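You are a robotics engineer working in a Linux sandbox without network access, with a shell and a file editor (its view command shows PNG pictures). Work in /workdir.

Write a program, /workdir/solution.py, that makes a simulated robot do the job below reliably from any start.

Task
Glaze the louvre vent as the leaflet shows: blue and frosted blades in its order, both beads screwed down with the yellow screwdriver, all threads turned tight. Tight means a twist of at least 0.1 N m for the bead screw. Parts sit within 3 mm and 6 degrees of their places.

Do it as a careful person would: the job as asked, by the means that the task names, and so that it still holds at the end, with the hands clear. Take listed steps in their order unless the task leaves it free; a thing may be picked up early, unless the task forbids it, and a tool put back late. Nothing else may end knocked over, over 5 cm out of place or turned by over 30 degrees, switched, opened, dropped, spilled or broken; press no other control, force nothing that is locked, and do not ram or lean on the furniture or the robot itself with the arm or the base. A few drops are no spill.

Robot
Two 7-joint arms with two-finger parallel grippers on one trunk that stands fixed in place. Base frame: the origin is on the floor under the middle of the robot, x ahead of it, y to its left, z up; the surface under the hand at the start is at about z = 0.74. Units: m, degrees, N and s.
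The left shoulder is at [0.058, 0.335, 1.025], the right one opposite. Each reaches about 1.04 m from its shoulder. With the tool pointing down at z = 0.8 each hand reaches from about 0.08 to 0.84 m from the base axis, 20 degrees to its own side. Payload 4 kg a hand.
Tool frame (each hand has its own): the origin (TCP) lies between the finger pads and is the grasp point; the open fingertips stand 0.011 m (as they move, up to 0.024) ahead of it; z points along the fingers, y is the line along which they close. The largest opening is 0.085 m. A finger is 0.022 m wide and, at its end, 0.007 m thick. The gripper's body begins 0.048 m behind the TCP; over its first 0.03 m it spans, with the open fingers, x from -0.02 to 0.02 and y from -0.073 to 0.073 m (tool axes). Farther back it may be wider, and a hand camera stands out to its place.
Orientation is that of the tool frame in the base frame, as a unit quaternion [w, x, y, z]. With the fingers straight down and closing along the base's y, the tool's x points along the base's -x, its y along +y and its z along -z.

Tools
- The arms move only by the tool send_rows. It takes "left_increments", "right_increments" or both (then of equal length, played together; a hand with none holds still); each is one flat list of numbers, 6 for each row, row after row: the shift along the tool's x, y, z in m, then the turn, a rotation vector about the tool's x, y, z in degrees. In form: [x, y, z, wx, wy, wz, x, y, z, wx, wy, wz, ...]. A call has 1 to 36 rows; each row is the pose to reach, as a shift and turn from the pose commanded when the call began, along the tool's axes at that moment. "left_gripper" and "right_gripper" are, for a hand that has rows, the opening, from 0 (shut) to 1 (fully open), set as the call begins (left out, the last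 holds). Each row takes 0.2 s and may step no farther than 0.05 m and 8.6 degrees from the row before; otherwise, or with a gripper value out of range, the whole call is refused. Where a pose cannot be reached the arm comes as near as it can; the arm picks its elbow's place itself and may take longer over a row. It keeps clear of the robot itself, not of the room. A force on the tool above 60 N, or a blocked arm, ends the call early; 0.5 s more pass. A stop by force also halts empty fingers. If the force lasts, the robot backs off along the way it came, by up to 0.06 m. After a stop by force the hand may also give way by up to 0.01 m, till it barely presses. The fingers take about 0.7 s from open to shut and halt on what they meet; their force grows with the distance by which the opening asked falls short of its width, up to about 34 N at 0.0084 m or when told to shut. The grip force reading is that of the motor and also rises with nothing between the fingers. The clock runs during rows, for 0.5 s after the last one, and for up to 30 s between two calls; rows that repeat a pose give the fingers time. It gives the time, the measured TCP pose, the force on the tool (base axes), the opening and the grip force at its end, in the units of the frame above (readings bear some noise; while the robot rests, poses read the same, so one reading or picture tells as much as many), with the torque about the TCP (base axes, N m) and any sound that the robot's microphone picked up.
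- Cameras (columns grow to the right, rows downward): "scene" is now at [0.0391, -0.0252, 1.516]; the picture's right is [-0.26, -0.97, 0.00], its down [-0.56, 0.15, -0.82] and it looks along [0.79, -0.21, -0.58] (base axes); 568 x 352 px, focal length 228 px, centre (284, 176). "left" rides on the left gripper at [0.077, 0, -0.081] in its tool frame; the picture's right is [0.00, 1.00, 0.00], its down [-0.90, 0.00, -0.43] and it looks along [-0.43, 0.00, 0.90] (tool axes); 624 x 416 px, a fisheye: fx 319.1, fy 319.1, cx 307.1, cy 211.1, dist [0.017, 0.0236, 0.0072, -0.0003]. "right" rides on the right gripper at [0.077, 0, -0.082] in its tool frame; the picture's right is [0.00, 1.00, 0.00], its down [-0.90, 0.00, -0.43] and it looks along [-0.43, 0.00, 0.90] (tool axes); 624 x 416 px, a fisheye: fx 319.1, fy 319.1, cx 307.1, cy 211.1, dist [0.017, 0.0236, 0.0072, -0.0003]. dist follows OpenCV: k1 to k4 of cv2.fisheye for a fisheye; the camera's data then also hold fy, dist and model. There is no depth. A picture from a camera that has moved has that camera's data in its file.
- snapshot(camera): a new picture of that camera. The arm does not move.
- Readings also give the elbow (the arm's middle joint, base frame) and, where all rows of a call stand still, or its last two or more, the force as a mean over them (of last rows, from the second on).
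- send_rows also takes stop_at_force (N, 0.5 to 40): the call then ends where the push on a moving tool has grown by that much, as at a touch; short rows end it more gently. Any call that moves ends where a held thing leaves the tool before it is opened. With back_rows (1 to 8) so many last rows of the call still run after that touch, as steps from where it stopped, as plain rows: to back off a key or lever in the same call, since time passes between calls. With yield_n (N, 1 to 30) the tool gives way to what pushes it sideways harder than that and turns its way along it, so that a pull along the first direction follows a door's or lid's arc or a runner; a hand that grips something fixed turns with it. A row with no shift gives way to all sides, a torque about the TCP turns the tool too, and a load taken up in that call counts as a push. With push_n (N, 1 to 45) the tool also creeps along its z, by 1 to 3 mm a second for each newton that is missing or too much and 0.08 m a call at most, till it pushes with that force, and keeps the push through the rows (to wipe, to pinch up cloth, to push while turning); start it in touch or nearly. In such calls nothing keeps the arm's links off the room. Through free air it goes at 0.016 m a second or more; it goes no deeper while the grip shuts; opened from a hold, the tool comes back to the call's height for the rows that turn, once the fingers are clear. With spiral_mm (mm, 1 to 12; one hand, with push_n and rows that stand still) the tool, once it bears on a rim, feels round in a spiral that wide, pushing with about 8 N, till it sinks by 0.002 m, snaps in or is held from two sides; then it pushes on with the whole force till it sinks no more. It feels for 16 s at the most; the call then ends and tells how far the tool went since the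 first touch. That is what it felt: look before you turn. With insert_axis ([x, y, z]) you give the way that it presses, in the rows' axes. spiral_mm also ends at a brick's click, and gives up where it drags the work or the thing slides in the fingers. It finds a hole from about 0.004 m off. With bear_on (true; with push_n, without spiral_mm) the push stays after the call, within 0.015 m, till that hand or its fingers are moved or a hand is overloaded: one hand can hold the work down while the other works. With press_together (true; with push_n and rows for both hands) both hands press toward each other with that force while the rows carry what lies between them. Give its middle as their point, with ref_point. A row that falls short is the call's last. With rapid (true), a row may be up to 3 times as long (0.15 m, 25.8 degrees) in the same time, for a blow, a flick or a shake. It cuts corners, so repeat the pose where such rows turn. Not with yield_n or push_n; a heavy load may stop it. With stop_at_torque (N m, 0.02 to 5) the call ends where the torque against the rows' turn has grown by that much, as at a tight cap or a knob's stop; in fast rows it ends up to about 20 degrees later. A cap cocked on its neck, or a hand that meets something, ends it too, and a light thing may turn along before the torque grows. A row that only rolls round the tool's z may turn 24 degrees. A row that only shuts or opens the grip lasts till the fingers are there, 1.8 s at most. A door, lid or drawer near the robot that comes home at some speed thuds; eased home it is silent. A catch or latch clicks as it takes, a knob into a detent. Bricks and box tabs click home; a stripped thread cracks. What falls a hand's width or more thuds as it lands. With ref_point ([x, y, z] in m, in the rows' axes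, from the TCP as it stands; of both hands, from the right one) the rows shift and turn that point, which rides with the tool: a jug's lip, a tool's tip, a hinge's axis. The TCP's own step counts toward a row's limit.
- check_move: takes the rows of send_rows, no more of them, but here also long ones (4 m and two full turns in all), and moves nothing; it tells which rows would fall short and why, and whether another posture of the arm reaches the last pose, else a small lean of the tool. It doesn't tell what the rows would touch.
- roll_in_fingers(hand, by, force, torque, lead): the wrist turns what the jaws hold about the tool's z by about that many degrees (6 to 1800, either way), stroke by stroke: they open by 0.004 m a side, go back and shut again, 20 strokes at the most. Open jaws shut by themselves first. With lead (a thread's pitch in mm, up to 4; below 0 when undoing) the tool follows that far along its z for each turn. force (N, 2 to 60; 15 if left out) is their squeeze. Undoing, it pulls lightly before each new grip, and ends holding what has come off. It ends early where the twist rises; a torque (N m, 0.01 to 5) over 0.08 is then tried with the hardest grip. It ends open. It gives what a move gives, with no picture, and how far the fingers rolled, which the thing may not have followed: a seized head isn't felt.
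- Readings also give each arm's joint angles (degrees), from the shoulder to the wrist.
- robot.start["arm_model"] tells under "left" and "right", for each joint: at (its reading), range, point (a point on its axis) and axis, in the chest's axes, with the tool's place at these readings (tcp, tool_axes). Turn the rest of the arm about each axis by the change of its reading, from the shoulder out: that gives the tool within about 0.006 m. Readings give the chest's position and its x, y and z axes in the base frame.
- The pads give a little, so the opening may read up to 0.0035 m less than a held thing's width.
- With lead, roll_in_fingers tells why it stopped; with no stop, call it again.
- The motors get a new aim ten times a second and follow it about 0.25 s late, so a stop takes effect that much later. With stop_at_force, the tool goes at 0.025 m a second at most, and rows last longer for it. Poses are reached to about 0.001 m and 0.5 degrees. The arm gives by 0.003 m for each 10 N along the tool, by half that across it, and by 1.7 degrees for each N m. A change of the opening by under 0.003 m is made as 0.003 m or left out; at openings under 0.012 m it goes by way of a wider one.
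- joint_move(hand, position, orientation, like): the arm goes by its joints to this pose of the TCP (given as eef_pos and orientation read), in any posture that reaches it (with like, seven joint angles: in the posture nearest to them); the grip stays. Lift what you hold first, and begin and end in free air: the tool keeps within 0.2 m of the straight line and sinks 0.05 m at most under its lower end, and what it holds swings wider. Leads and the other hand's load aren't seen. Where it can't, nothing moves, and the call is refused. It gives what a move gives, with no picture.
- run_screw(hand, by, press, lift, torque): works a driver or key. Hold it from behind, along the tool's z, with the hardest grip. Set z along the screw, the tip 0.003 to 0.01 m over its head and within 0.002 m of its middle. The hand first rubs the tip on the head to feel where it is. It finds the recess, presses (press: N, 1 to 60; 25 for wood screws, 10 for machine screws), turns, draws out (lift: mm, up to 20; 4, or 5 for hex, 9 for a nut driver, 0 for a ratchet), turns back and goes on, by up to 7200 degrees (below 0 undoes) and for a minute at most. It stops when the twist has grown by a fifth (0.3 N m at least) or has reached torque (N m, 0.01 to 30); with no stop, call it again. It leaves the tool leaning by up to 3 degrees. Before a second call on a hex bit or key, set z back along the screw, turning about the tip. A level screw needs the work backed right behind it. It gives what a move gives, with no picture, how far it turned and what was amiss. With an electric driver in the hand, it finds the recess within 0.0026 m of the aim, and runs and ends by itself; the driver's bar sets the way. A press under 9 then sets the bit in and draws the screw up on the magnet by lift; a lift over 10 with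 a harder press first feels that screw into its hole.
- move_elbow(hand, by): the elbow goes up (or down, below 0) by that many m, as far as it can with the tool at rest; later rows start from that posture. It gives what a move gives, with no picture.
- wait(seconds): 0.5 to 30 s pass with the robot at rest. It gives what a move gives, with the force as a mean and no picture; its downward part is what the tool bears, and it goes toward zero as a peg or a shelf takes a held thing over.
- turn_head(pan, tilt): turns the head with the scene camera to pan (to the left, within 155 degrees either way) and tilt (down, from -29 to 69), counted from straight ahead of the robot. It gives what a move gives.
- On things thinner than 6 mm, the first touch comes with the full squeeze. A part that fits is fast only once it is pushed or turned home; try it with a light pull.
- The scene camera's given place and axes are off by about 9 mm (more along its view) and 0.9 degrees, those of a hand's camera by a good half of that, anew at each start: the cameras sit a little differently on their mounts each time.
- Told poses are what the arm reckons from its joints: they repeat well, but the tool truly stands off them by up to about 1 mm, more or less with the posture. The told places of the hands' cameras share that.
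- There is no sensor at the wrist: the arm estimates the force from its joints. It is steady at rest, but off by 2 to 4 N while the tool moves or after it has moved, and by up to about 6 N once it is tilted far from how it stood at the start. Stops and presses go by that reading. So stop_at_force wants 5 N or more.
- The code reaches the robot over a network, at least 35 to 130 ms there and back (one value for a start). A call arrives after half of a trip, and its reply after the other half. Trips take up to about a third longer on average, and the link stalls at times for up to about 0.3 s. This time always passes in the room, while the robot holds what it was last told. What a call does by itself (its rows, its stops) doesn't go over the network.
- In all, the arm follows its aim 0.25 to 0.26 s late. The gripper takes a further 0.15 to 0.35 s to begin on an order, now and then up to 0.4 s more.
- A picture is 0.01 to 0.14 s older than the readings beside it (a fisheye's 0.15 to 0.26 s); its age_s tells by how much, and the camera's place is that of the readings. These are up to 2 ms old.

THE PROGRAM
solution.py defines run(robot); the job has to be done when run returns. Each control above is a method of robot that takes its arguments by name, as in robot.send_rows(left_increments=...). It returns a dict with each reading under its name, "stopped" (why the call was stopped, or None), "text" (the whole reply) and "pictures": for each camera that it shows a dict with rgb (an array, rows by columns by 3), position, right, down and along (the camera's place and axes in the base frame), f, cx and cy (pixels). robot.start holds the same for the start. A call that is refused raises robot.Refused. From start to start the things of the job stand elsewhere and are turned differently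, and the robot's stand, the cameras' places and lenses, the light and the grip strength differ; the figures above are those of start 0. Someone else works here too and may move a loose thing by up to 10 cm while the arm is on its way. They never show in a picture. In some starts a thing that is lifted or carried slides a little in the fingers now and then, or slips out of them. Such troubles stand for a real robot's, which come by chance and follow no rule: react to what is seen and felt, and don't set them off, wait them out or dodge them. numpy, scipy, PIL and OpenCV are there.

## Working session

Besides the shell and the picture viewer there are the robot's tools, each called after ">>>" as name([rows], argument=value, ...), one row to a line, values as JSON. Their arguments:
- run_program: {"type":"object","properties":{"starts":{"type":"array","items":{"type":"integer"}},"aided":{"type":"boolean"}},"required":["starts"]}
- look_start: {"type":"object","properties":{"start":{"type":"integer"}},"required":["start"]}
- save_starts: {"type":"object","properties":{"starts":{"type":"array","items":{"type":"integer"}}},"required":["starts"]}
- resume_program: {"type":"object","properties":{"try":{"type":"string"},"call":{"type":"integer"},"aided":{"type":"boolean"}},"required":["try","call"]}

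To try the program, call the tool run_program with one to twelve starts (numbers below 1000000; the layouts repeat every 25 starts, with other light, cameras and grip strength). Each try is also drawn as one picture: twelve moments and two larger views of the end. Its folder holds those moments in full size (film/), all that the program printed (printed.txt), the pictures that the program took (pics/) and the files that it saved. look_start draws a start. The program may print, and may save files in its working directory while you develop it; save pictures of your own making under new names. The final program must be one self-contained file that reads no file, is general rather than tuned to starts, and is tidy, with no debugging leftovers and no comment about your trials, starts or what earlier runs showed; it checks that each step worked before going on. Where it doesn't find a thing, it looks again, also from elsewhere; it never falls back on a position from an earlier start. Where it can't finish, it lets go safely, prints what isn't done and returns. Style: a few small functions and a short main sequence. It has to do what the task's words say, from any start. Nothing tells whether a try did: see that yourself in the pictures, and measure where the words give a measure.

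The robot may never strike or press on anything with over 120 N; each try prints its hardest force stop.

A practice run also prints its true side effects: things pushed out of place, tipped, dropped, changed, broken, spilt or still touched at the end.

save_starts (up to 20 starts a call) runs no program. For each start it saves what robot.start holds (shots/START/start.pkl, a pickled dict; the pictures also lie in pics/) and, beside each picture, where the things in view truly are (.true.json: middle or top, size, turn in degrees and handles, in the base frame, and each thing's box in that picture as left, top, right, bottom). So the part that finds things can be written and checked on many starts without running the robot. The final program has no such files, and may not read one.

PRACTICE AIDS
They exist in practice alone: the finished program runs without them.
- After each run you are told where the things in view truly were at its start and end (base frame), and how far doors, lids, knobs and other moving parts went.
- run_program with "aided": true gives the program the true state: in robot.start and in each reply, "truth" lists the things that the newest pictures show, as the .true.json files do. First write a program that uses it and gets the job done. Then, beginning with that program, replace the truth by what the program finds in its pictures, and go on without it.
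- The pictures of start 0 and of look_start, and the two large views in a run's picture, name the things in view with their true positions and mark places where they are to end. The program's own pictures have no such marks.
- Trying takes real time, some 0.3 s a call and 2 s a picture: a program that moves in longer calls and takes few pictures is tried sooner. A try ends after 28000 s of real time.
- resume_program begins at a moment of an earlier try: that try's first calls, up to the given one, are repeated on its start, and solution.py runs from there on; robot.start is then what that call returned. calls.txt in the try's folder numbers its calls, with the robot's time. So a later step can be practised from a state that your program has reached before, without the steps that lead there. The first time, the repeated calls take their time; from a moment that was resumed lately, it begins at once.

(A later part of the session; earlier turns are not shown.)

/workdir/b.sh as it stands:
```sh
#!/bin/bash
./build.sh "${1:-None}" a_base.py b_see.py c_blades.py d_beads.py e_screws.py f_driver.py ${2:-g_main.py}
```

```bash
cd /workdir; for s in 147 141 110 134; do echo == $s; grep -E "K |displace|driver|TROUBLE|repick|screw|room|pinch|MISS|STOP" runs/038_start$s/notes.txt | cut -c1-170; done
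```

```text
== 147
[0|0] K 0
[148|61] STOP stopped in row 6 (right hand): the force on the tool changed by as much as was asked; the commanded pose now l
[172|78] STOP stopped in row 4 (right hand): the held thing left the tool; the commanded pose is now the measured one
[172|78] TROUBLE near bead stopped in row 4 (right hand): the held thing left the tool; the commanded pose is now the measured one
[213|103] STOP stopped in row 6 (right hand): the force on the tool changed by as much as was asked; the commanded pose now l
[222|109] driver 0.6392 0.6066 0.1113 [-0.052 -0.36  -0.049] 0.0
[236|112] driver near 0.5043 [-0.05   -0.3585 -0.049 ] 0.0 [-15.1  56.  -40.7  60.9  34.1  74.  159.1]
[243|116] displace 0.0666 0.0009
[266|125] driver 0.487 0.5745 0.0475 [ 0.046 -0.288 -0.049] -164.0
[268|127] driver 0.6374 0.5653 0.0418 [ 0.043 -0.29  -0.049] -164.0
[274|130] driver near 0.5249 [ 0.0393 -0.2916 -0.049 ] -165.0 [ -5.1  61.5 -37.7  47.   35.3  69.7  -5.8]
[284|136] STOP stopped in row 6 (right hand): the force on the tool changed by as much as was asked; the commanded pose now l
[294|142] driver 0.5532 0.6366 0.0866 [ 0.014 -0.298 -0.049] -164.0
[296|144] driver 0.6169 0.5437 0.0722 [ 0.013 -0.299 -0.049] -164.0
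[302|147] driver near 0.536 [ 0.0116 -0.3015 -0.049 ] -166.0 [ -2.9  65.9 -40.   35.5  36.   85.7  -2.7]
[309|151] repicked
[341|159] STOP stopped in row 7 (right hand): the force on the tool changed by as much as was asked; the commanded pose now l
[358|164] driver 0.6499 0.527 0.1177 [-0.049 -0.359 -0.049] 0.0
[358|164] driver back [ 0.001  -0.0005  0.    ] 0.0
[365|170] driver 0.6536 0.5285 0.1052 [-0.049 -0.358 -0.049] 0.0
[372|176] screw [-0.0528 -0.1015 -0.056 ] 0.0 [-0.0355 -0.0815 -0.061 ] [0. 0. 1.]
[378|180] screw [-0.1887 -0.0276 -0.056 ] 0.4563 [-0.1872 -0.0304 -0.046 ] [0. 0. 1.]
[378|180] room 0.0117
[381|182] screw near 0.4869 [-0.1877 -0.0316 -0.046 ] 0.0 [  39.    43.7  -18.5  106.4   87.8   40.5 -125.5]
[405|194] driver 0.642 0.6501 0.1151 [-0.049 -0.358 -0.049] 0.0
[415|202] screw [ 0.0311 -0.4506 -0.056 ] 0.6951 [ 0.0425 -0.4506 -0.073 ] [-0.3345  0.9192  0.2079]
[415|202] room -0.0022
[415|202] pinch [ 0.0449 -0.4591 -0.0509] 0.0 [ 0.2588  0.     -0.9659] 0.0171
[430|210] STOP stopped in row 6 (right hand): the force on the tool changed by as much as was asked; the commanded pose now l
[444|220] screw [-0.0532 -0.264  -0.056 ] 0.6554 [-0.0524 -0.2595 -0.058 ] [0.     0.9781 0.2079]
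[454|223] screw near 0.7447 [-0.0512 -0.2605 -0.058 ] 90.0 [ -4.6  60.9 -39.6  61.3  36.9  69.2  58.2]
[479|239] screw down [ 0.0001 -0.0003 -0.0088] 0.0105
[482|243] screw in [0.0008 0.0062 0.    ]
== 141
[0|0] K 1
[142|61] STOP stopped in row 6 (right hand): the force on the tool changed by as much as was asked; the commanded pose now l
[177|84] STOP stopped in row 6 (right hand): the force on the tool changed by as much as was asked; the commanded pose now l
[187|90] driver 0.6193 0.6685 0.1153 [-0.048 -0.359 -0.049] 0.0
[200|93] driver near 0.4889 [-0.0465 -0.359  -0.049 ] 0.0 [-24.   60.8 -55.9  60.4  47.1  79.2 157. ]
[206|97] displace 0.1036 -0.0279
[226|100] STOP stopped in row 7 (right hand): the force on the tool changed by as much as was asked; the commanded pose now l
[238|106] driver 0.5831 0.5693 0.047 [ 0.049 -0.5   -0.049] 60.0
[241|108] driver 0.6751 0.6236 0.0483 [ 0.056 -0.504 -0.064] 60.0
[248|111] driver near 0.5291 [ 0.0548 -0.5062 -0.064 ] 60.0 [-23.2  66.4 -36.7  37.1  35.8  73.1  61.5]
[258|117] STOP stopped in row 7 (right hand): the force on the tool changed by as much as was asked; the commanded pose now l
[270|123] driver 0.5864 0.6994 0.1104 [-0.065 -0.35  -0.049] 60.0
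[278|126] driver near 0.4793 [-0.0651 -0.3482 -0.049 ] 59.0 [ -19.    53.2  -37.9   65.8   31.7   71.  -137.4]
[284|130] repicked
[322|140] STOP stopped in row 7 (right hand): the force on the tool changed by as much as was asked; the commanded pose now l
[339|145] driver 0.6217 0.5704 0.1074 [-0.046 -0.356 -0.049] 0.0
[339|145] driver back [0.0005 0.003  0.    ] 0.0
[346|151] driver 0.6262 0.5752 0.115 [-0.046 -0.357 -0.049] 0.0
[356|159] screw [-0.1664 -0.4265 -0.056 ] 0.5071 [-0.1682 -0.4275 -0.061 ] [0. 0. 1.]
[356|159] room -0.0033
[361|161] screw near 0.7947 [-0.1677 -0.427  -0.061 ] -90.0 [  28.4   50.2   27.6   96.    23.8   45.7 -116.5]
[378|173] driver 0.6458 0.5494 0.1081 [-0.046 -0.356 -0.049] 0.0
[388|181] screw [-0.1975 -0.3931 -0.056 ] 0.4577 [-0.1997 -0.3939 -0.061 ] [0. 0. 1.]
[388|181] room 0.0055
[392|183] screw near 0.8229 [-0.1997 -0.3939 -0.061 ] 0.0 [ -2.2  35.5  15.8 139.9  28.8 -35.9 -17.3]
[410|196] screw down [-0.0003 -0.0009 -0.0078] 0.0105
[413|200] screw in [-0.0004  0.0076  0.    ]
== 110
[0|0] K 2
[182|86] STOP stopped in row 6 (right hand): the force on the tool changed by as much as was asked; the commanded pose now l
[192|92] driver 0.6669 0.3592 0.0809 [-0.048 -0.359 -0.049] 0.0
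[204|95] driver near 0.4726 [-0.0465 -0.359  -0.049 ] 1.0 [-21.1  66.7 -53.9  41.7  48.   86.4 168.8]
[212|99] displace 0.0661 -0.1251
[225|104] STOP stopped in row 7 (right hand): the force on the tool changed by as much as was asked; the commanded pose now l
[238|110] driver 0.4234 0.03 0.0225 [ 0.077 -0.255 -0.049] 8.0
[240|112] driver 0.6555 0.6007 0.3579 [ 0.135 -0.306 -0.049] 92.0
[248|115] driver near 0.5224 [ 0.1339 -0.303  -0.049 ] 88.0 [ -11.4   68.   -36.1   37.9   41.1   51.3 -101.4]
[251|117] STOP stopped in row 8 (right hand): the force on the tool changed by as much as was asked; the commanded pose now l
[273|127] driver 0.6555 0.5118 0.0407 [-0.038 -0.36  -0.049] 92.0
[280|130] driver near 0.4851 [-0.038  -0.3595 -0.049 ] 92.0 [-16.7  64.4 -36.7  38.2  32.7  83.8 -93.4]
[287|134] repicked
[295|137] STOP stopped (right hand): the held thing left the tool; the commanded pose is now the measured one
[295|137] TROUBLE repick stopped (right hand): the held thing left the tool; the commanded pose is now the measured one
[308|143] driver 0.5702 0.468 0.0873 [-0.17  -0.393 -0.049] 24.0
[310|145] driver 0.5947 0.0495 0.4957 [-0.132 -0.375 -0.049] -160.0
[320|148] driver near 0.3937 [-0.1619 -0.388  -0.049 ] 23.0 [ -23.6   44.8  -23.2   76.6   18.1   62.3 -162.2]
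[328|152] repicked
[366|162] STOP stopped in row 7 (right hand): the force on the tool changed by as much as was asked; the commanded pose now l
[382|167] driver 0.6906 0.5174 0.0758 [-0.052 -0.355 -0.049] 0.0
[382|167] driver back [-0.0054  0.0041  0.    ] -1.0
[389|173] driver 0.6806 0.5371 0.0822 [-0.052 -0.356 -0.049] 0.0
[396|179] screw [-0.0795 -0.3243 -0.056 ] 0.4169 [-0.0813 -0.323  -0.046 ] [0. 0. 1.]
[396|179] room -0.002
[400|181] screw near 0.7649 [-0.0812 -0.3225 -0.046 ] -75.0 [  25.    56.7   21.7   72.4   24.7   54.2 -102.5]
[418|193] driver 0.6722 0.4761 0.0826 [-0.052 -0.355 -0.049] 0.0
[425|199] screw [-0.1655 -0.1766 -0.056 ] 0.4705 [-0.1653 -0.1746 -0.046 ] [0. 0. 1.]
[425|199] room 0.0117
[428|201] screw near 0.7164 [-0.1655 -0.1751 -0.046 ] 0.0 [ 41.2  39.9  34.3 123.8  28.8 -17.9 -51.3]
[444|213] screw down [ 0.0006  0.0009 -0.0087] 0.0108
[448|217] screw in [-0.0002  0.0066  0.    ]
== 134
[0|0] K 3
[180|84] STOP stopped in row 6 (right hand): the force on the tool changed by as much as was asked; the commanded pose now l
[189|90] driver 0.643 0.5961 0.1039 [-0.049 -0.359 -0.049] 0.0
[202|93] driver near 0.4692 [-0.047  -0.3595 -0.049 ] 0.0 [-21.3  66.6 -54.   42.2  48.3  86.1 168.3]
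[209|97] displace 0.0534 -0.0376
[224|103] STOP stopped in row 6 (right hand): the force on the tool changed by as much as was asked; the commanded pose now l
[238|109] driver 0.077 0.2037 0.2144 [-0.169 -0.332 -0.049] 72.0
[240|111] driver 0.0786 0.1699 0.0678 [-0.138 -0.319 -0.049] -132.0
[244|113] driver 0.5838 0.8954 0.0709 [-0.049 -0.625 -0.064] 32.0
[246|115] driver 0.6779 0.815 0.0714 [-0.05  -0.624 -0.064] 28.0
[251|118] driver near 0.5762 [-0.0517 -0.6261 -0.064 ] 29.0 [-35.8  67.9 -35.6  33.3  34.8  74.7  44.9]
[263|124] STOP stopped in row 7 (right hand): the force on the tool changed by as much as was asked; the commanded pose now l
[273|130] driver 0.6246 0.6162 0.1596 [-0.084 -0.333 -0.049] 28.0
[274|132] driver 0.611 0.5302 0.1332 [-0.082 -0.333 -0.049] 28.0
[285|135] driver near 0.48 [-0.082  -0.3319 -0.049 ] 29.0 [ -12.    53.9  -17.3   55.5   14.6   72.6 -155.1]
[292|139] repicked
[325|147] STOP stopped in row 7 (right hand): the force on the tool changed by as much as was asked; the commanded pose now l
[341|152] driver 0.6495 0.5924 0.1037 [-0.048 -0.358 -0.049] 0.0
[341|152] driver back [-0.001   0.0015  0.    ] 0.0
[347|158] driver 0.6508 0.5856 0.0952 [-0.048 -0.358 -0.049] 0.0
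[354|164] screw [-0.1994 -0.183  -0.056 ] 0.6817 [-0.2009 -0.1845 -0.061 ] [0. 0. 1.]
[354|164] room 0.0066
[358|166] screw near 0.8677 [-0.2009 -0.1845 -0.061 ] 0.0 [ 38.3  39.5  30.1 130.4  16.9 -23.8 -37.7]
[377|178] driver 0.6512 0.5812 0.108 [-0.048 -0.358 -0.049] 0.0
[387|186] screw [-0.1733 -0.3553 -0.056 ] 0.5869 [-0.172  -0.3565 -0.046 ] [0. 0. 1.]
[387|186] room 0.0106
[391|188] screw near 0.7421 [-0.172  -0.3565 -0.046 ] 0.0 [-10.4  35.4   3.8 124.7  31.6 -19.9 -20.3]
[410|201] screw down [-0.0003  0.0002 -0.0078] 0.0109
[414|205] screw in [-0.0006  0.0072 -0.    ]
```

```bash
cd /workdir; cp -r src src_039; ./b.sh
```

```text
(no output)
```

>>> run_program(starts=[151,156,157,163,171,172,150,153,160,165,168,174])

```text
start 151: the program ran to its end; ended at 1280 s after 775 calls; force stops 0; side effects: none; picture: runs/039_start151/film.png
truly, at the start (base frame, m): blue blade middle [0.695, 0.296, 0.79], turned -90.0 degrees; frosted blade middle [0.695, 0.26, 0.79], turned -90.0 degrees; frosted blade middle [0.695, 0.368, 0.79], turned -90.0 degrees; blue blade middle [0.695, 0.332, 0.79], turned -90.0 degrees; frosted blade middle [0.695, 0.44, 0.79], turned -90.0 degrees; blue blade middle [0.695, 0.404, 0.79], turned -90.0 degrees; glazing bead middle [0.695, -0.165, 0.768], turned 0.0 degrees; glazing bead middle [0.695, -0.225, 0.768], turned 0.0 degrees; bead screw middle [0.518, -0.292, 0.744], turned -54.0 degrees; bead screw middle [0.564, -0.078, 0.764], turned 138.0 degrees; louvre frame middle [0.72, 0.05, 0.79], turned -90.0 degrees
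truly, at the end (base frame, m): blue blade middle [0.721, 0.149, 0.789], turned 90.0 degrees; frosted blade middle [0.721, 0.109, 0.789], turned 90.0 degrees; frosted blade middle [0.72, 0.069, 0.789], turned 90.0 degrees; blue blade middle [0.72, 0.029, 0.789], turned 90.0 degrees; frosted blade middle [0.719, -0.011, 0.789], turned 90.0 degrees; blue blade middle [0.72, -0.051, 0.789], turned 90.0 degrees; glazing bead middle [0.802, 0.049, 0.824], turned 90.0 degrees; glazing bead middle [0.639, 0.049, 0.824], turned 90.0 degrees; bead screw middle [0.638, 0.05, 0.824], turned 146.0 degrees; bead screw middle [0.802, 0.049, 0.824], turned 102.0 degrees; cross screwdriver middle [0.745, -0.308, 0.77], turned 0.0 degrees; louvre frame middle [0.72, 0.05, 0.79], turned -90.0 degrees; louvre job board middle [0.695, 0.05, 0.755], turned -90.0 degrees; louvre leaflet middle [1.036, -0.14, 0.873], turned -91.0 degrees
The far screw is down and stands against about 0.62 N m.
tightening the near screw: the handle has crept too far through the jaws
The near screw is down and stands against about 0.49 N m.

start 156: the program ran to its end; ended at 1043 s after 648 calls; force stops 0; side effects: none; picture: runs/039_start156/film.png
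truly, at the start (base frame, m): blue blade middle [0.745, 0.146, 0.79], turned -90.0 degrees; frosted blade middle [0.745, 0.11, 0.79], turned -90.0 degrees; frosted blade middle [0.745, 0.218, 0.79], turned -90.0 degrees; blue blade middle [0.745, 0.182, 0.79], turned -90.0 degrees; frosted blade middle [0.745, 0.29, 0.79], turned -90.0 degrees; blue blade middle [0.745, 0.254, 0.79], turned -90.0 degrees; glazing bead middle [0.745, -0.315, 0.768], turned 0.0 degrees; glazing bead middle [0.745, -0.375, 0.768], turned 0.0 degrees; bead screw middle [0.573, -0.21, 0.749], turned 75.0 degrees; bead screw middle [0.571, -0.279, 0.744], turned 62.0 degrees; louvre frame middle [0.77, -0.1, 0.79], turned -90.0 degrees; louvre job board middle [0.745, -0.1, 0.755], turned -90.0 degrees
truly, at the end (base frame, m): blue blade middle [0.771, -0.001, 0.789], turned 90.0 degrees; frosted blade middle [0.77, -0.041, 0.789], turned 90.0 degrees; frosted blade middle [0.771, -0.081, 0.789], turned 90.0 degrees; blue blade middle [0.77, -0.121, 0.789], turned 90.0 degrees; frosted blade middle [0.77, -0.161, 0.789], turned 90.0 degrees; blue blade middle [0.77, -0.201, 0.789], turned 90.0 degrees; glazing bead middle [0.853, -0.101, 0.824], turned 90.0 degrees; glazing bead middle [0.688, -0.1, 0.824], turned 90.0 degrees; bead screw middle [0.852, -0.101, 0.824], turned 3.0 degrees; bead screw middle [0.688, -0.1, 0.824], turned 153.0 degrees; cross screwdriver middle [0.794, -0.46, 0.77], turned 1.0 degrees; louvre frame middle [0.77, -0.101, 0.79], turned -90.0 degrees; louvre job board middle [0.745, -0.1, 0.755], turned -90.0 degrees
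The far screw is down and stands against about 0.81 N m.
The near screw is down and stands against about 0.50 N m.

start 157: the program ran to its end; ended at 1369 s after 848 calls; force stops 0; side effects: none; picture: runs/039_start157/film.png
truly, at the start (base frame, m): blue blade middle [0.695, 0.196, 0.79], turned -90.0 degrees; frosted blade middle [0.695, 0.16, 0.79], turned -90.0 degrees; frosted blade middle [0.695, 0.268, 0.79], turned -90.0 degrees; blue blade middle [0.695, 0.232, 0.79], turned -90.0 degrees; frosted blade middle [0.695, 0.34, 0.79], turned -90.0 degrees; blue blade middle [0.695, 0.304, 0.79], turned -90.0 degrees; glazing bead middle [0.695, -0.265, 0.768], turned 0.0 degrees; glazing bead middle [0.695, -0.325, 0.768], turned 0.0 degrees; bead screw middle [0.641, -0.368, 0.764], turned 161.0 degrees; louvre frame middle [0.72, -0.05, 0.79], turned -90.0 degrees; louvre job board middle [0.695, -0.05, 0.755], turned -90.0 degrees
truly, at the end (base frame, m): blue blade middle [0.72, 0.05, 0.789], turned 90.0 degrees; frosted blade middle [0.719, 0.01, 0.789], turned 90.0 degrees; frosted blade middle [0.72, -0.03, 0.789], turned 90.0 degrees; blue blade middle [0.719, -0.07, 0.789], turned 90.0 degrees; frosted blade middle [0.719, -0.11, 0.789], turned 90.0 degrees; blue blade middle [0.719, -0.15, 0.789], turned 90.0 degrees; glazing bead middle [0.802, -0.051, 0.824], turned 90.0 degrees; glazing bead middle [0.637, -0.049, 0.824], turned 90.0 degrees; bead screw middle [0.802, -0.05, 0.824], turned 127.0 degrees; bead screw middle [0.638, -0.05, 0.824], turned 136.0 degrees; cross screwdriver middle [0.742, -0.405, 0.77], turned 1.0 degrees; louvre frame middle [0.72, -0.05, 0.79], turned -90.0 degrees; louvre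 job board middle [0.695, -0.05, 0.755], turned -90.0 degrees; louvre leaflet middle [1.035, -0.386, 0.873], turned -75.0 degrees
near screw: the right hand cannot reach its place
The far screw is down and stands against about 0.55 N m.
The near screw is down and stands against about 0.76 N m.

start 163: the program ran to its end; ended at 1112 s after 703 calls; force stops 0; side effects: none; picture: runs/039_start163/film.png
truly, at the start (base frame, m): blue blade middle [0.695, 0.246, 0.79], turned -90.0 degrees; frosted blade middle [0.695, 0.21, 0.79], turned -90.0 degrees; frosted blade middle [0.695, 0.318, 0.79], turned -90.0 degrees; blue blade middle [0.695, 0.282, 0.79], turned -90.0 degrees; frosted blade middle [0.695, 0.39, 0.79], turned -90.0 degrees; blue blade middle [0.695, 0.354, 0.79], turned -90.0 degrees; glazing bead middle [0.695, -0.215, 0.768], turned 0.0 degrees; glazing bead middle [0.695, -0.275, 0.768], turned 0.0 degrees; bead screw middle [0.679, -0.41, 0.764], turned 162.0 degrees; bead screw middle [0.519, -0.387, 0.744], turned 127.0 degrees; louvre frame middle [0.72, 0.0, 0.79], turned -90.0 degrees; louvre job board middle [0.695, 0.0, 0.755], turned -90.0 degrees
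truly, at the end (base frame, m): blue blade middle [0.721, 0.1, 0.789], turned 90.0 degrees; frosted blade middle [0.721, 0.06, 0.789], turned 90.0 degrees; frosted blade middle [0.721, 0.02, 0.789], turned 90.0 degrees; blue blade middle [0.721, -0.02, 0.789], turned 90.0 degrees; frosted blade middle [0.72, -0.06, 0.789], turned 90.0 degrees; blue blade middle [0.721, -0.1, 0.789], turned 90.0 degrees; glazing bead middle [0.803, 0.0, 0.824], turned 90.0 degrees; glazing bead middle [0.639, 0.001, 0.824], turned 90.0 degrees; bead screw middle [0.803, 0.0, 0.824], turned 99.0 degrees; bead screw middle [0.639, 0.0, 0.824], turned -46.0 degrees; cross screwdriver middle [0.744, -0.357, 0.77], turned -1.0 degrees; louvre frame middle [0.721, 0.0, 0.79], turned -90.0 degrees; louvre job board middle [0.695, 0.0, 0.755], turned -90.0 degrees; louvre leaflet middle [1.013, -0.309, 0.873], turned -85.0 degrees
far bead: the bead does not go onto its pins
The far screw is down and stands against about 0.63 N m.
The near screw is down and stands against about 0.53 N m.

start 171: the program ran to its end; ended at 1138 s after 704 calls; force stops 0; side effects: none; picture: runs/039_start171/film.png
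truly, at the start (base frame, m): blue blade middle [0.745, 0.196, 0.79], turned -90.0 degrees; frosted blade middle [0.745, 0.16, 0.79], turned -90.0 degrees; frosted blade middle [0.745, 0.268, 0.79], turned -90.0 degrees; blue blade middle [0.745, 0.232, 0.79], turned -90.0 degrees; frosted blade middle [0.745, 0.34, 0.79], turned -90.0 degrees; blue blade middle [0.745, 0.304, 0.79], turned -90.0 degrees; glazing bead middle [0.745, -0.265, 0.768], turned 0.0 degrees; glazing bead middle [0.745, -0.325, 0.768], turned 0.0 degrees; bead screw middle [0.601, -0.193, 0.764], turned -82.0 degrees; bead screw middle [0.567, -0.301, 0.744], turned -91.0 degrees; louvre frame middle [0.77, -0.05, 0.79], turned -90.0 degrees; louvre job board middle [0.745, -0.05, 0.755], turned -90.0 degrees
truly, at the end (base frame, m): blue blade middle [0.771, 0.05, 0.789], turned 90.0 degrees; frosted blade middle [0.77, 0.01, 0.789], turned 90.0 degrees; frosted blade middle [0.77, -0.03, 0.789], turned 90.0 degrees; blue blade middle [0.769, -0.07, 0.789], turned 90.0 degrees; frosted blade middle [0.769, -0.11, 0.789], turned 90.0 degrees; blue blade middle [0.769, -0.15, 0.789], turned 90.0 degrees; glazing bead middle [0.852, -0.051, 0.824], turned 90.0 degrees; glazing bead middle [0.688, -0.049, 0.824], turned 90.0 degrees; bead screw middle [0.852, -0.051, 0.824], turned -117.0 degrees; bead screw middle [0.688, -0.05, 0.824], turned 41.0 degrees; cross screwdriver middle [0.795, -0.407, 0.77], turned 0.0 degrees; louvre frame middle [0.77, -0.05, 0.79], turned -90.0 degrees; louvre job board middle [0.745, -0.05, 0.755], turned -90.0 degrees; louvre leaflet middle [1.07, -0.351, 0.873], turned -86.0 degrees
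The far screw is down and stands against about 0.65 N m.
The near screw is down and stands against about 0.77 N m.

start 172: the program ran to its end; ended at 360 s after 229 calls; force stops 0; side effects: none; picture: runs/039_start172/film.png
truly, at the start (base frame, m): blue blade middle [0.695, 0.296, 0.79], turned -90.0 degrees; frosted blade middle [0.695, 0.26, 0.79], turned -90.0 degrees; frosted blade middle [0.695, 0.368, 0.79], turned -90.0 degrees; blue blade middle [0.695, 0.332, 0.79], turned -90.0 degrees; frosted blade middle [0.695, 0.44, 0.79], turned -90.0 degrees; blue blade middle [0.695, 0.404, 0.79], turned -90.0 degrees; glazing bead middle [0.695, -0.165, 0.768], turned 0.0 degrees; glazing bead middle [0.695, -0.225, 0.768], turned 0.0 degrees; bead screw middle [0.534, 0.019, 0.764], turned -156.0 degrees; bead screw middle [0.529, -0.382, 0.744], turned 168.0 degrees; louvre frame middle [0.72, 0.05, 0.79], turned -90.0 degrees
truly, at the end (base frame, m): blue blade middle [0.721, 0.15, 0.789], turned 90.0 degrees; frosted blade middle [0.696, 0.288, 0.773], turned 84.0 degrees; frosted blade middle [0.721, 0.11, 0.789], turned 90.0 degrees; blue blade middle [0.721, 0.03, 0.789], turned 90.0 degrees; frosted blade middle [0.721, 0.07, 0.789], turned 90.0 degrees; blue blade middle [0.695, 0.404, 0.79], turned -90.0 degrees; glazing bead middle [0.695, -0.165, 0.768], turned 0.0 degrees; glazing bead middle [0.695, -0.225, 0.768], turned 0.0 degrees; bead screw middle [0.534, 0.019, 0.764], turned -156.0 degrees; bead screw middle [0.529, -0.382, 0.744], turned 168.0 degrees; cross screwdriver middle [0.74, -0.31, 0.77], turned 0.0 degrees; louvre frame middle [0.721, 0.05, 0.79], turned -90.0 degrees; louvre job board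 middle [0.695, 0.05, 0.755], turned -90.0 degrees; louvre leaflet middle [1.026, -0.266, 0.873], turned -90.0 degrees
blade 2: stopped in row 5 (left hand): the held thing left the tool; the commanded pose is now the measured one
blade 5: no frosted blade is in sight
blade 5: no frosted blade is in sight
blade 5: no frosted blade is in sight
blade 5: no frosted blade is in sight
blade 5: no frosted blade is in sight
blade 5: no frosted blade is in sight
blade 5: no frosted blade is in sight
blade 5: no frosted blade is in sight
Not done: blade 5, blade 6, far bead, near bead, far screw, near screw, tightening the far screw, tightening the near screw, putting the screwdriver back

start 150: the program ran to its end; ended at 1015 s after 642 calls; force stops 0; side effects: none; picture: runs/039_start150/film.png
truly, at the start (base frame, m): blue blade middle [0.695, 0.196, 0.79], turned -90.0 degrees; frosted blade middle [0.695, 0.16, 0.79], turned -90.0 degrees; frosted blade middle [0.695, 0.268, 0.79], turned -90.0 degrees; blue blade middle [0.695, 0.232, 0.79], turned -90.0 degrees; frosted blade middle [0.695, 0.34, 0.79], turned -90.0 degrees; blue blade middle [0.695, 0.304, 0.79], turned -90.0 degrees; glazing bead middle [0.695, -0.265, 0.768], turned 0.0 degrees; glazing bead middle [0.695, -0.325, 0.768], turned 0.0 degrees; bead screw middle [0.579, -0.15, 0.764], turned -162.0 degrees; bead screw middle [0.524, -0.329, 0.749], turned -6.0 degrees; louvre job board middle [0.695, -0.05, 0.755], turned -90.0 degrees; louvre frame middle [0.72, -0.05, 0.79], turned -90.0 degrees
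truly, at the end (base frame, m): blue blade middle [0.721, 0.049, 0.789], turned 90.0 degrees; frosted blade middle [0.721, 0.009, 0.789], turned 90.0 degrees; frosted blade middle [0.72, -0.031, 0.789], turned 90.0 degrees; blue blade middle [0.721, -0.071, 0.789], turned 90.0 degrees; frosted blade middle [0.721, -0.111, 0.789], turned 90.0 degrees; blue blade middle [0.72, -0.151, 0.789], turned 90.0 degrees; glazing bead middle [0.802, -0.052, 0.824], turned 90.0 degrees; glazing bead middle [0.639, -0.051, 0.824], turned 90.0 degrees; bead screw middle [0.638, -0.051, 0.824], turned 131.0 degrees; bead screw middle [0.802, -0.051, 0.824], turned -25.0 degrees; cross screwdriver middle [0.746, -0.413, 0.77], turned 0.0 degrees; louvre frame middle [0.72, -0.051, 0.79], turned -90.0 degrees; louvre job board middle [0.695, -0.05, 0.755], turned -90.0 degrees
The far screw is down and stands against about 0.45 N m.
The near screw is down and stands against about 0.54 N m.

start 153: the program ran to its end; ended at 1202 s after 758 calls; force stops 0; side effects: none; picture: runs/039_start153/film.png
truly, at the start (base frame, m): blue blade middle [0.745, 0.146, 0.79], turned -90.0 degrees; frosted blade middle [0.745, 0.11, 0.79], turned -90.0 degrees; frosted blade middle [0.745, 0.218, 0.79], turned -90.0 degrees; blue blade middle [0.745, 0.182, 0.79], turned -90.0 degrees; frosted blade middle [0.745, 0.29, 0.79], turned -90.0 degrees; blue blade middle [0.745, 0.254, 0.79], turned -90.0 degrees; glazing bead middle [0.745, -0.315, 0.768], turned 0.0 degrees; glazing bead middle [0.745, -0.375, 0.768], turned 0.0 degrees; bead screw middle [0.609, -0.245, 0.764], turned 4.0 degrees; bead screw middle [0.662, -0.484, 0.764], turned 60.0 degrees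; louvre frame middle [0.77, -0.1, 0.79], turned -90.0 degrees; louvre job board middle [0.745, -0.1, 0.755], turned -90.0 degrees
truly, at the end (base frame, m): blue blade middle [0.771, -0.001, 0.789], turned 90.0 degrees; frosted blade middle [0.771, -0.041, 0.789], turned 90.0 degrees; frosted blade middle [0.771, -0.081, 0.789], turned 90.0 degrees; blue blade middle [0.77, -0.121, 0.789], turned 90.0 degrees; frosted blade middle [0.77, -0.161, 0.789], turned 90.0 degrees; blue blade middle [0.769, -0.201, 0.789], turned 90.0 degrees; glazing bead middle [0.853, -0.101, 0.824], turned 90.0 degrees; glazing bead middle [0.689, -0.1, 0.824], turned 90.0 degrees; bead screw middle [0.852, -0.101, 0.824], turned -28.0 degrees; bead screw middle [0.688, -0.1, 0.824], turned 8.0 degrees; cross screwdriver middle [0.794, -0.455, 0.763], turned 0.0 degrees; louvre frame middle [0.77, -0.1, 0.79], turned -90.0 degrees; louvre job board middle [0.745, -0.1, 0.755], turned -90.0 degrees; louvre leaflet middle [1.076, -0.393, 0.873], turned -102.0 degrees
near bead: stopped in row 4 (right hand): the held thing left the tool; the commanded pose is now the measured one
tightening the far screw: stopped in row 4 (right hand): the held thing left the tool; the commanded pose is now the measured one
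tightening the far screw: stopped in row 4 (right hand): the held thing left the tool; the commanded pose is now the measured one
tightening the far screw: stopped in row 12 (right hand): the held thing left the tool; the commanded pose is now the measured one
The far screw is down and stands against about 0.51 N m.
The near screw is down and stands against about 0.60 N m.

start 160: the program ran to its end; ended at 1056 s after 701 calls; force stops 0; side effects: none; picture: runs/039_start160/film.png
truly, at the start (base frame, m): blue blade middle [0.745, 0.196, 0.79], turned -90.0 degrees; frosted blade middle [0.745, 0.16, 0.79], turned -90.0 degrees; frosted blade middle [0.745, 0.268, 0.79], turned -90.0 degrees; blue blade middle [0.745, 0.232, 0.79], turned -90.0 degrees; frosted blade middle [0.745, 0.34, 0.79], turned -90.0 degrees; blue blade middle [0.745, 0.304, 0.79], turned -90.0 degrees; glazing bead middle [0.745, -0.265, 0.768], turned 0.0 degrees; glazing bead middle [0.745, -0.325, 0.768], turned 0.0 degrees; bead screw middle [0.605, -0.225, 0.764], turned 67.0 degrees; bead screw middle [0.689, -0.373, 0.764], turned -116.0 degrees; louvre frame middle [0.77, -0.05, 0.79], turned -90.0 degrees; louvre job board middle [0.745, -0.05, 0.755], turned -90.0 degrees
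truly, at the end (base frame, m): blue blade middle [0.771, 0.049, 0.789], turned 90.0 degrees; frosted blade middle [0.771, 0.009, 0.789], turned 90.0 degrees; frosted blade middle [0.77, -0.031, 0.789], turned 90.0 degrees; blue blade middle [0.771, -0.071, 0.789], turned 90.0 degrees; frosted blade middle [0.77, -0.111, 0.789], turned 90.0 degrees; blue blade middle [0.77, -0.151, 0.789], turned 90.0 degrees; glazing bead middle [0.853, -0.051, 0.824], turned 90.0 degrees; glazing bead middle [0.688, -0.051, 0.824], turned 90.0 degrees; bead screw middle [0.688, -0.05, 0.824], turned 40.0 degrees; bead screw middle [0.852, -0.051, 0.824], turned -86.0 degrees; cross screwdriver middle [0.793, -0.406, 0.77], turned 1.0 degrees; louvre frame middle [0.77, -0.051, 0.79], turned -90.0 degrees; louvre job board middle [0.745, -0.05, 0.755], turned -90.0 degrees; louvre leaflet middle [1.084, -0.335, 0.873], turned -98.0 degrees
The far screw is down and stands against about 0.55 N m.
The near screw is down and stands against about 0.63 N m.

start 165: the program ran to its end; ended at 817 s after 440 calls; force stops 0; side effects: none; picture: runs/039_start165/film.png
truly, at the start (base frame, m): blue blade middle [0.745, 0.146, 0.79], turned -90.0 degrees; frosted blade middle [0.745, 0.11, 0.79], turned -90.0 degrees; frosted blade middle [0.745, 0.218, 0.79], turned -90.0 degrees; blue blade middle [0.745, 0.182, 0.79], turned -90.0 degrees; frosted blade middle [0.745, 0.29, 0.79], turned -90.0 degrees; blue blade middle [0.745, 0.254, 0.79], turned -90.0 degrees; glazing bead middle [0.745, -0.315, 0.768], turned 0.0 degrees; glazing bead middle [0.745, -0.375, 0.768], turned 0.0 degrees; bead screw middle [0.571, -0.299, 0.749], turned 63.0 degrees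; bead screw middle [0.662, -0.455, 0.764], turned 140.0 degrees
truly, at the end (base frame, m): blue blade middle [0.771, 0.0, 0.789], turned 90.0 degrees; frosted blade middle [0.771, -0.04, 0.789], turned 90.0 degrees; frosted blade middle [0.77, -0.08, 0.789], turned 90.0 degrees; blue blade middle [0.77, -0.12, 0.789], turned 90.0 degrees; frosted blade middle [0.771, -0.16, 0.789], turned 90.0 degrees; blue blade middle [0.771, -0.2, 0.789], turned 90.0 degrees; glazing bead middle [0.852, -0.1, 0.824], turned 90.0 degrees; glazing bead middle [0.688, -0.099, 0.824], turned 90.0 degrees; bead screw middle [0.852, -0.1, 0.828], turned 80.0 degrees; bead screw middle [0.688, -0.1, 0.828], turned -180.0 degrees; cross screwdriver middle [0.78, -0.454, 0.763], turned -3.0 degrees; louvre frame middle [0.77, -0.1, 0.79], turned -90.0 degrees; louvre job board middle [0.745, -0.1, 0.755], turned -90.0 degrees; louvre leaflet middle [1.098, -0.403, 0.873], turned -85.0 degrees
tightening the far screw: stopped in row 4 (right hand): the held thing left the tool; the commanded pose is now the measured one
tightening the far screw: stopped in row 4 (right hand): the held thing left the tool; the commanded pose is now the measured one
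tightening the far screw: the right hand does not hold the screwdriver
tightening the far screw: the right hand does not hold the screwdriver
tightening the far screw: the right hand does not hold the screwdriver
tightening the far screw: the right hand does not hold the screwdriver
tightening the far screw: the right hand does not hold the screwdriver
tightening the far screw: the screwdriver's tip cannot be made out
Not done: tightening the far screw, tightening the near screw, putting the screwdriver back

start 168: the program ran to its end; ended at 987 s after 625 calls; force stops 0; side effects: none; picture: runs/039_start168/film.png
truly, at the start (base frame, m): blue blade middle [0.745, 0.246, 0.79], turned -90.0 degrees; frosted blade middle [0.745, 0.21, 0.79], turned -90.0 degrees; frosted blade middle [0.745, 0.318, 0.79], turned -90.0 degrees; blue blade middle [0.745, 0.282, 0.79], turned -90.0 degrees; frosted blade middle [0.745, 0.39, 0.79], turned -90.0 degrees; blue blade middle [0.745, 0.354, 0.79], turned -90.0 degrees; glazing bead middle [0.745, -0.215, 0.768], turned 0.0 degrees; glazing bead middle [0.745, -0.275, 0.768], turned 0.0 degrees; bead screw middle [0.585, -0.38, 0.764], turned 52.0 degrees; bead screw middle [0.668, -0.413, 0.764], turned -101.0 degrees; louvre frame middle [0.77, 0.0, 0.79], turned -90.0 degrees; cross screwdriver middle [0.79, -0.36, 0.77], turned 0.0 degrees; louvre job board middle [0.745, 0.0, 0.755], turned -90.0 degrees
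truly, at the end (base frame, m): blue blade middle [0.771, 0.099, 0.789], turned 90.0 degrees; frosted blade middle [0.771, 0.059, 0.789], turned 90.0 degrees; frosted blade middle [0.771, 0.019, 0.789], turned 90.0 degrees; blue blade middle [0.771, -0.021, 0.789], turned 90.0 degrees; frosted blade middle [0.771, -0.061, 0.789], turned 90.0 degrees; blue blade middle [0.771, -0.101, 0.789], turned 90.0 degrees; glazing bead middle [0.853, -0.001, 0.824], turned 90.0 degrees; glazing bead middle [0.689, -0.001, 0.824], turned 90.0 degrees; bead screw middle [0.689, -0.001, 0.824], turned 12.0 degrees; bead screw middle [0.853, -0.001, 0.824], turned -139.0 degrees; cross screwdriver middle [0.795, -0.357, 0.77], turned 0.0 degrees; louvre frame middle [0.771, -0.001, 0.79], turned -90.0 degrees; louvre job board middle [0.745, 0.0, 0.755], turned -90.0 degrees
The far screw is down and stands against about 0.49 N m.
The near screw is down and stands against about 0.68 N m.

start 174: the program ran to its end; ended at 1311 s after 818 calls; force stops 0; side effects: none; picture: runs/039_start174/film.png
truly, at the start (base frame, m): blue blade middle [0.745, 0.196, 0.79], turned -90.0 degrees; frosted blade middle [0.745, 0.16, 0.79], turned -90.0 degrees; frosted blade middle [0.745, 0.268, 0.79], turned -90.0 degrees; blue blade middle [0.745, 0.232, 0.79], turned -90.0 degrees; frosted blade middle [0.745, 0.34, 0.79], turned -90.0 degrees; blue blade middle [0.745, 0.304, 0.79], turned -90.0 degrees; glazing bead middle [0.745, -0.265, 0.768], turned 0.0 degrees; glazing bead middle [0.745, -0.325, 0.768], turned 0.0 degrees; bead screw middle [0.689, -0.448, 0.764], turned -176.0 degrees; bead screw middle [0.725, -0.483, 0.744], turned 5.0 degrees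; louvre frame middle [0.77, -0.05, 0.79], turned -90.0 degrees; louvre job board middle [0.745, -0.05, 0.755], turned -90.0 degrees; cross screwdriver middle [0.79, -0.41, 0.77], turned 0.0 degrees
truly, at the end (base frame, m): blue blade middle [0.77, 0.049, 0.789], turned 90.0 degrees; frosted blade middle [0.77, 0.009, 0.789], turned 90.0 degrees; frosted blade middle [0.77, -0.031, 0.789], turned 90.0 degrees; blue blade middle [0.77, -0.071, 0.789], turned 90.0 degrees; frosted blade middle [0.769, -0.111, 0.789], turned 90.0 degrees; blue blade middle [0.77, -0.151, 0.789], turned 90.0 degrees; glazing bead middle [0.852, -0.052, 0.824], turned 90.0 degrees; glazing bead middle [0.688, -0.051, 0.824], turned 90.0 degrees; bead screw middle [0.687, -0.051, 0.824], turned 157.0 degrees; bead screw middle [0.851, -0.051, 0.824], turned 95.0 degrees; cross screwdriver middle [0.791, -0.406, 0.77], turned 0.0 degrees; louvre frame middle [0.769, -0.051, 0.79], turned -90.0 degrees; louvre job board middle [0.745, -0.05, 0.755], turned -90.0 degrees; louvre leaflet middle [1.097, -0.227, 0.873], turned -98.0 degrees
far screw: the screw is no longer where it was
near screw: stopped in row 6 (right hand): the held thing left the tool; the commanded pose is now the measured one
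The far screw is down and stands against about 0.47 N m.
The near screw is down and stands against about 0.59 N m.
```

```bash
cd /workdir; grep -v "rack" runs/039_start172/notes.txt | cut -c1-190 | sed -n 5,45p; echo; sed -n '/tightening the far/,$p' runs/039_start165/notes.txt | cut -c1-190 | head -60; cat dev/last.py dev/crop.py
```

```text
[39|15] EXTRA [('right hand out of reach, approached as far as the arm can', 'row 1')]
[42|18] EXTRA [('right hand out of reach, approached as far as the arm can', 'row 1')]
[47|21] EXTRA [('right hand out of reach, approached as far as the arm can', 'row 1')]
[47|21] calibrate right 29 0.2039 [ 4.0922  0.9242  4.1942 -0.0604 -0.0268 -0.1549 -1.0852 -3.0796  0.186 ] [0.7188 0.0494 0.819 ] -0.1402
[60|23] leaflet [True, False, False, True, False, True]
[77|28] EXTRA [('left hand out of reach, approached as far as the arm can', 'row 1')]
[83|31] EXTRA [('left hand out of reach, approached as far as the arm can', 'row 1')]
[86|34] EXTRA [('left hand out of reach, approached as far as the arm can', 'row 1')]
[89|37] EXTRA [('left hand out of reach, approached as far as the arm can', 'row 1')]
[96|40] EXTRA [('left hand out of reach, approached as far as the arm can', 'row 1')]
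[96|40] calibrate left 29 0.1872 [-0.4654  3.1114 -5.7654  0.4889 -0.4604  0.3687 -0.6209 -2.3176  0.2121] [0.7193 0.0501 0.819 ] -0.1141
[114|46] edge 0.8052 [-0.0249  0.2458  0.006 ] 0.056 [ 27.4  43.7  42.6  84.4 -41.1  45.9  26.8]
[133|59] EXTRA [('left hand out of reach, approached as far as the arm can', 'row 1')]
[133|60] blade 0.973 0.1961 [-0.0031  0.0021 -0.0037] 0.4012 [ 0.0008 -0.0001 -0.0013] 0.3355 [3.6166 4.2347 4.6278]
[139|62] short -0.0016 [0.22 0.16 0.22] [ 10.5  66.5 -35.9  65.9  12.5  16.9 -34.4]
[141|65] seated 0.9902 [0.     0.0005 0.    ]
[146|69] edge 0.6327 [-0.0246  0.2098  0.006 ] -0.056 [ 31.6  44.5  43.5  83.5 -40.4  46.1  22.3]
[153|74] STOP stopped in row 5 (left hand): the held thing left the tool; the commanded pose is now the measured one
[153|74] TROUBLE blade 2 stopped in row 5 (left hand): the held thing left the tool; the commanded pose is now the measured one
[164|82] edge 0.6303 [-0.0253  0.3179  0.006 ] 0.112 [ 19.3  43.6  42.   84.6 -44.2  46.7  36.4]
[184|95] EXTRA [('left hand out of reach, approached as far as the arm can', 'row 1')]
[184|96] blade 1.0898 0.2383 [ 0.0008  0.0069 -0.0015] -0.6934 [ 0.001   0.004  -0.0015] -0.4225 [5.313  5.3515 5.3189]
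[190|98] STOP stopped in row 17 (right hand): the force on the tool changed by as much as was asked; the commanded pose now 
[190|98] short 0.0001 [-0.07  0.36  0.38] [  3.8  65.7 -40.2  70.1  14.6  18.2 -31.9]
[192|101] seated 0.9601 [0.     0.0006 0.    ]
[197|105] edge 0.6401 [-0.0253  0.39    0.006 ] 0.0 [  8.8  43.6  37.2  82.  -42.3  47.6  41.7]
[216|118] EXTRA [('left hand out of reach, approached as far as the arm can', 'row 1')]
[216|119] blade 1.097 0.2107 [ 0.0006 -0.0003 -0.0019] 0.2921 [ 0.001   0.004  -0.0013] -0.442 [5.2566 5.2943 5.2623]
[221|121] short -0.0002 [ 0.33 -0.05  0.22] [ -0.2  64.8 -40.3  74.9  12.8  15.  -28.1]
[224|124] seated 1.0748 [0.     0.0004 0.    ]
[228|128] edge 0.0844 [-0.0008  0.256   0.006 ] -3.952 [ 24.9  42.3  37.4  84.8 -36.6  43.3  24.1]
[230|130] edge 0.7801 [-0.0251  0.2815  0.006 ] 0.056 [ 20.4  42.1  36.3  84.4 -36.6  44.1  27.2]
[249|143] EXTRA [('left hand out of reach, approached as far as the arm can', 'row 1')]
[249|144] blade 1.0107 0.2028 [ 0.0002 -0.0001 -0.0031] -0.0 [ 0.0012  0.0012 -0.0015] -0.0355 [3.6964 4.3167 4.7121]
[254|146] short -0.0002 [0.2  0.2  0.33] [ -5.7  64.8 -42.9  77.6  13.1  15.7 -24.7]
[258|149] seated 0.9478 [0.     0.0006 0.    ]
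[265|155] TROUBLE blade 5 no frosted blade is in sight
[280|165] TROUBLE blade 5 no frosted blade is in sight
[292|175] TROUBLE blade 5 no frosted blade is in sight
[304|185] TROUBLE blade 5 no frosted blade is in sight
[316|195] TROUBLE blade 5 no frosted blade is in sight

[515|317] TROUBLE tightening the far screw stopped in row 4 (right hand): the held thing left the tool; the commanded pose is now the measured one
[532|323] driver 0.6219 0.5836 0.1465 [-0.054 -0.36  -0.049] 0.0
[544|326] driver near 0.5024 [-0.0515 -0.3595 -0.049 ] 1.0 [-26.9  70.8 -67.6  40.2  60.8  91.  170.3]
[560|333] upright [-47.9  50.8 -39.2 111.5  33.6 -53.8  11.8]
[561|334] EXTRA [('heard', 'thud')]
[561|334] STOP stopped in row 4 (right hand): the held thing left the tool; the commanded pose is now the measured one
[561|334] TROUBLE tightening the far screw stopped in row 4 (right hand): the held thing left the tool; the commanded pose is now the measured one
[573|340] driver 0.2466 0.3252 0.0805 [-0.046 -0.22  -0.049] 60.0
[575|342] driver 0.4331 0.4609 0.0661 [-0.067 -0.21  -0.049] 24.0
[585|345] driver near 0.3534 [-0.0538 -0.1992 -0.049 ] 22.0 [   3.2   54.7    4.    51.7   -3.3   73.8 -155.9]
[588|347] STOP stopped in row 6 (right hand): the force on the tool changed by as much as was asked; the commanded pose now l
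[589|348] GAP 0.0
[589|348] TROUBLE tightening the far screw the right hand does not hold the screwdriver
[605|354] driver 0.2536 0.2887 0.0854 [-0.046 -0.22  -0.049] 60.0
[608|356] driver 0.4182 0.4631 0.0614 [-0.067 -0.21  -0.049] 24.0
[617|359] driver near 0.3631 [-0.054  -0.1987 -0.049 ] 22.0 [   2.8   54.7    3.2   51.5   -2.7   74.2 -156.4]
[620|361] STOP stopped in row 5 (right hand): the force on the tool changed by as much as was asked; the commanded pose now l
[622|362] GAP 0.0
[622|362] TROUBLE tightening the far screw the right hand does not hold the screwdriver
[637|368] driver 0.2563 0.2858 0.0822 [-0.045 -0.22  -0.049] 60.0
[640|370] driver 0.4314 0.4612 0.0705 [-0.066 -0.209 -0.049] 24.0
[649|373] driver near 0.3529 [-0.053  -0.1977 -0.049 ] 22.0 [   3.1   54.6    3.6   51.7   -3.3   73.6 -155.8]
[652|375] STOP stopped in row 5 (right hand): the force on the tool changed by as much as was asked; the commanded pose now l
[653|376] GAP 0.0
[653|376] TROUBLE tightening the far screw the right hand does not hold the screwdriver
[669|382] driver 0.2651 0.2819 0.0472 [-0.033 -0.22  -0.049] 72.0
[671|384] driver 0.4369 0.4475 0.0796 [-0.065 -0.209 -0.049] 24.0
[681|387] driver near 0.3699 [-0.0502 -0.198  -0.049 ] 22.0 [   2.8   55.     3.2   50.7   -3.    74.5 -156.3]
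[684|389] STOP stopped in row 5 (right hand): the force on the tool changed by as much as was asked; the commanded pose now l
[686|390] GAP 0.0
[686|390] TROUBLE tightening the far screw the right hand does not hold the screwdriver
[701|396] driver 0.2689 0.3022 0.0471 [-0.031 -0.22  -0.049] 68.0
[703|398] driver 0.4343 0.4886 0.0865 [-0.059 -0.208 -0.049] 24.0
[713|401] driver near 0.3796 [-0.0447 -0.1983 -0.049 ] 22.0 [   3.2   56.     4.1   48.9   -3.5   75.3 -155.8]
[716|403] STOP stopped in row 5 (right hand): the force on the tool changed by as much as was asked; the commanded pose now l
[718|404] GAP 0.0
[718|404] TROUBLE tightening the far screw the right hand does not hold the screwdriver
[733|410] driver 0.3422 0.4969 0.1101 [-0.042 -0.23  -0.049] 44.0
[735|412] driver 0.4532 0.5416 0.2661 [-0.032 -0.152 -0.049] -56.0
[745|415] driver near 0.3677 [-0.0301 -0.1664 -0.049 ] -54.0 [ -3.1  66.3 -40.1  34.8  36.1  85.9 105.6]
[748|417] STOP stopped in row 7 (right hand): the force on the tool changed by as much as was asked; the commanded pose now l
[752|419] MISS right [-0.0007  0.0023 -0.0059] [-0.8212 -0.0967  0.2019] [ -3.3  66.3 -38.9  31.8  34.9  88.4 110. ]
[760|423] upright [-48.   50.8 -39.4 111.5  33.5 -53.7  11.7]
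[764|425] EXTRA [('right hand out of reach, approached as far as the arm can', 'row 1')]
[770|428] see 46 0.1713 [-0.6  7.4] [-7.4  6.4] [-169.    0.   23.   82.    0.   18.    0.    0.    0.] [-0.1  1.3 15.4]
[770|428] TROUBLE tightening the far screw the screwdriver's tip cannot be made out
[779|431] REFUSED joint_move it found no way there; nothing moved
[803|437] STOP stopped in row 6 (right hand): the force on the tool changed by as much as was asked; the commanded pose now l
[817|440] end wall 13:16:41 cpu 45.5809
exec(open('/workdir/dev/lib.py').read())
ims=[]
for a in sys.argv[2:]:
    run,idx=a.split(':'); rec=record(run); pics=[(i,p) for i,x in enumerate(rec) if not isinstance(x[2],str) and x[0]=='snapshot' for p in x[2]['pictures'].values()]
    for k in idx.split(','):
        k=int(k); i,p=pics[k] if k<0 else [q for q in pics if q[0]<=k][-1]
        im=p['rgb'].copy(); cv2.putText(im,f'{run} {i}',(3,14),0,0.5,(255,0,0)); ims.append(im)
tile(ims,int(sys.argv[1]))
exec(open('/workdir/dev/lib.py').read())
ims=[]
for a in sys.argv[2:]:
    run,idx=a.split(':'); rec=record(run); pics=[(i,p) for i,x in enumerate(rec) if not isinstance(x[2],str) and x[0]=='snapshot' for p in x[2]['pictures'].values()]
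    for k in idx.split(','):
        k=int(k); i,p=[q for q in pics if q[0]<=k][-1]
        im=cv2.resize(p['rgb'][130:290,230:390],None,fx=2,fy=2,interpolation=cv2.INTER_CUBIC); cv2.putText(im,f'{run} {i}',(3,14),0,0.5,(255,0,0)); ims.append(im)
tile(ims,int(sys.argv[1]))
```

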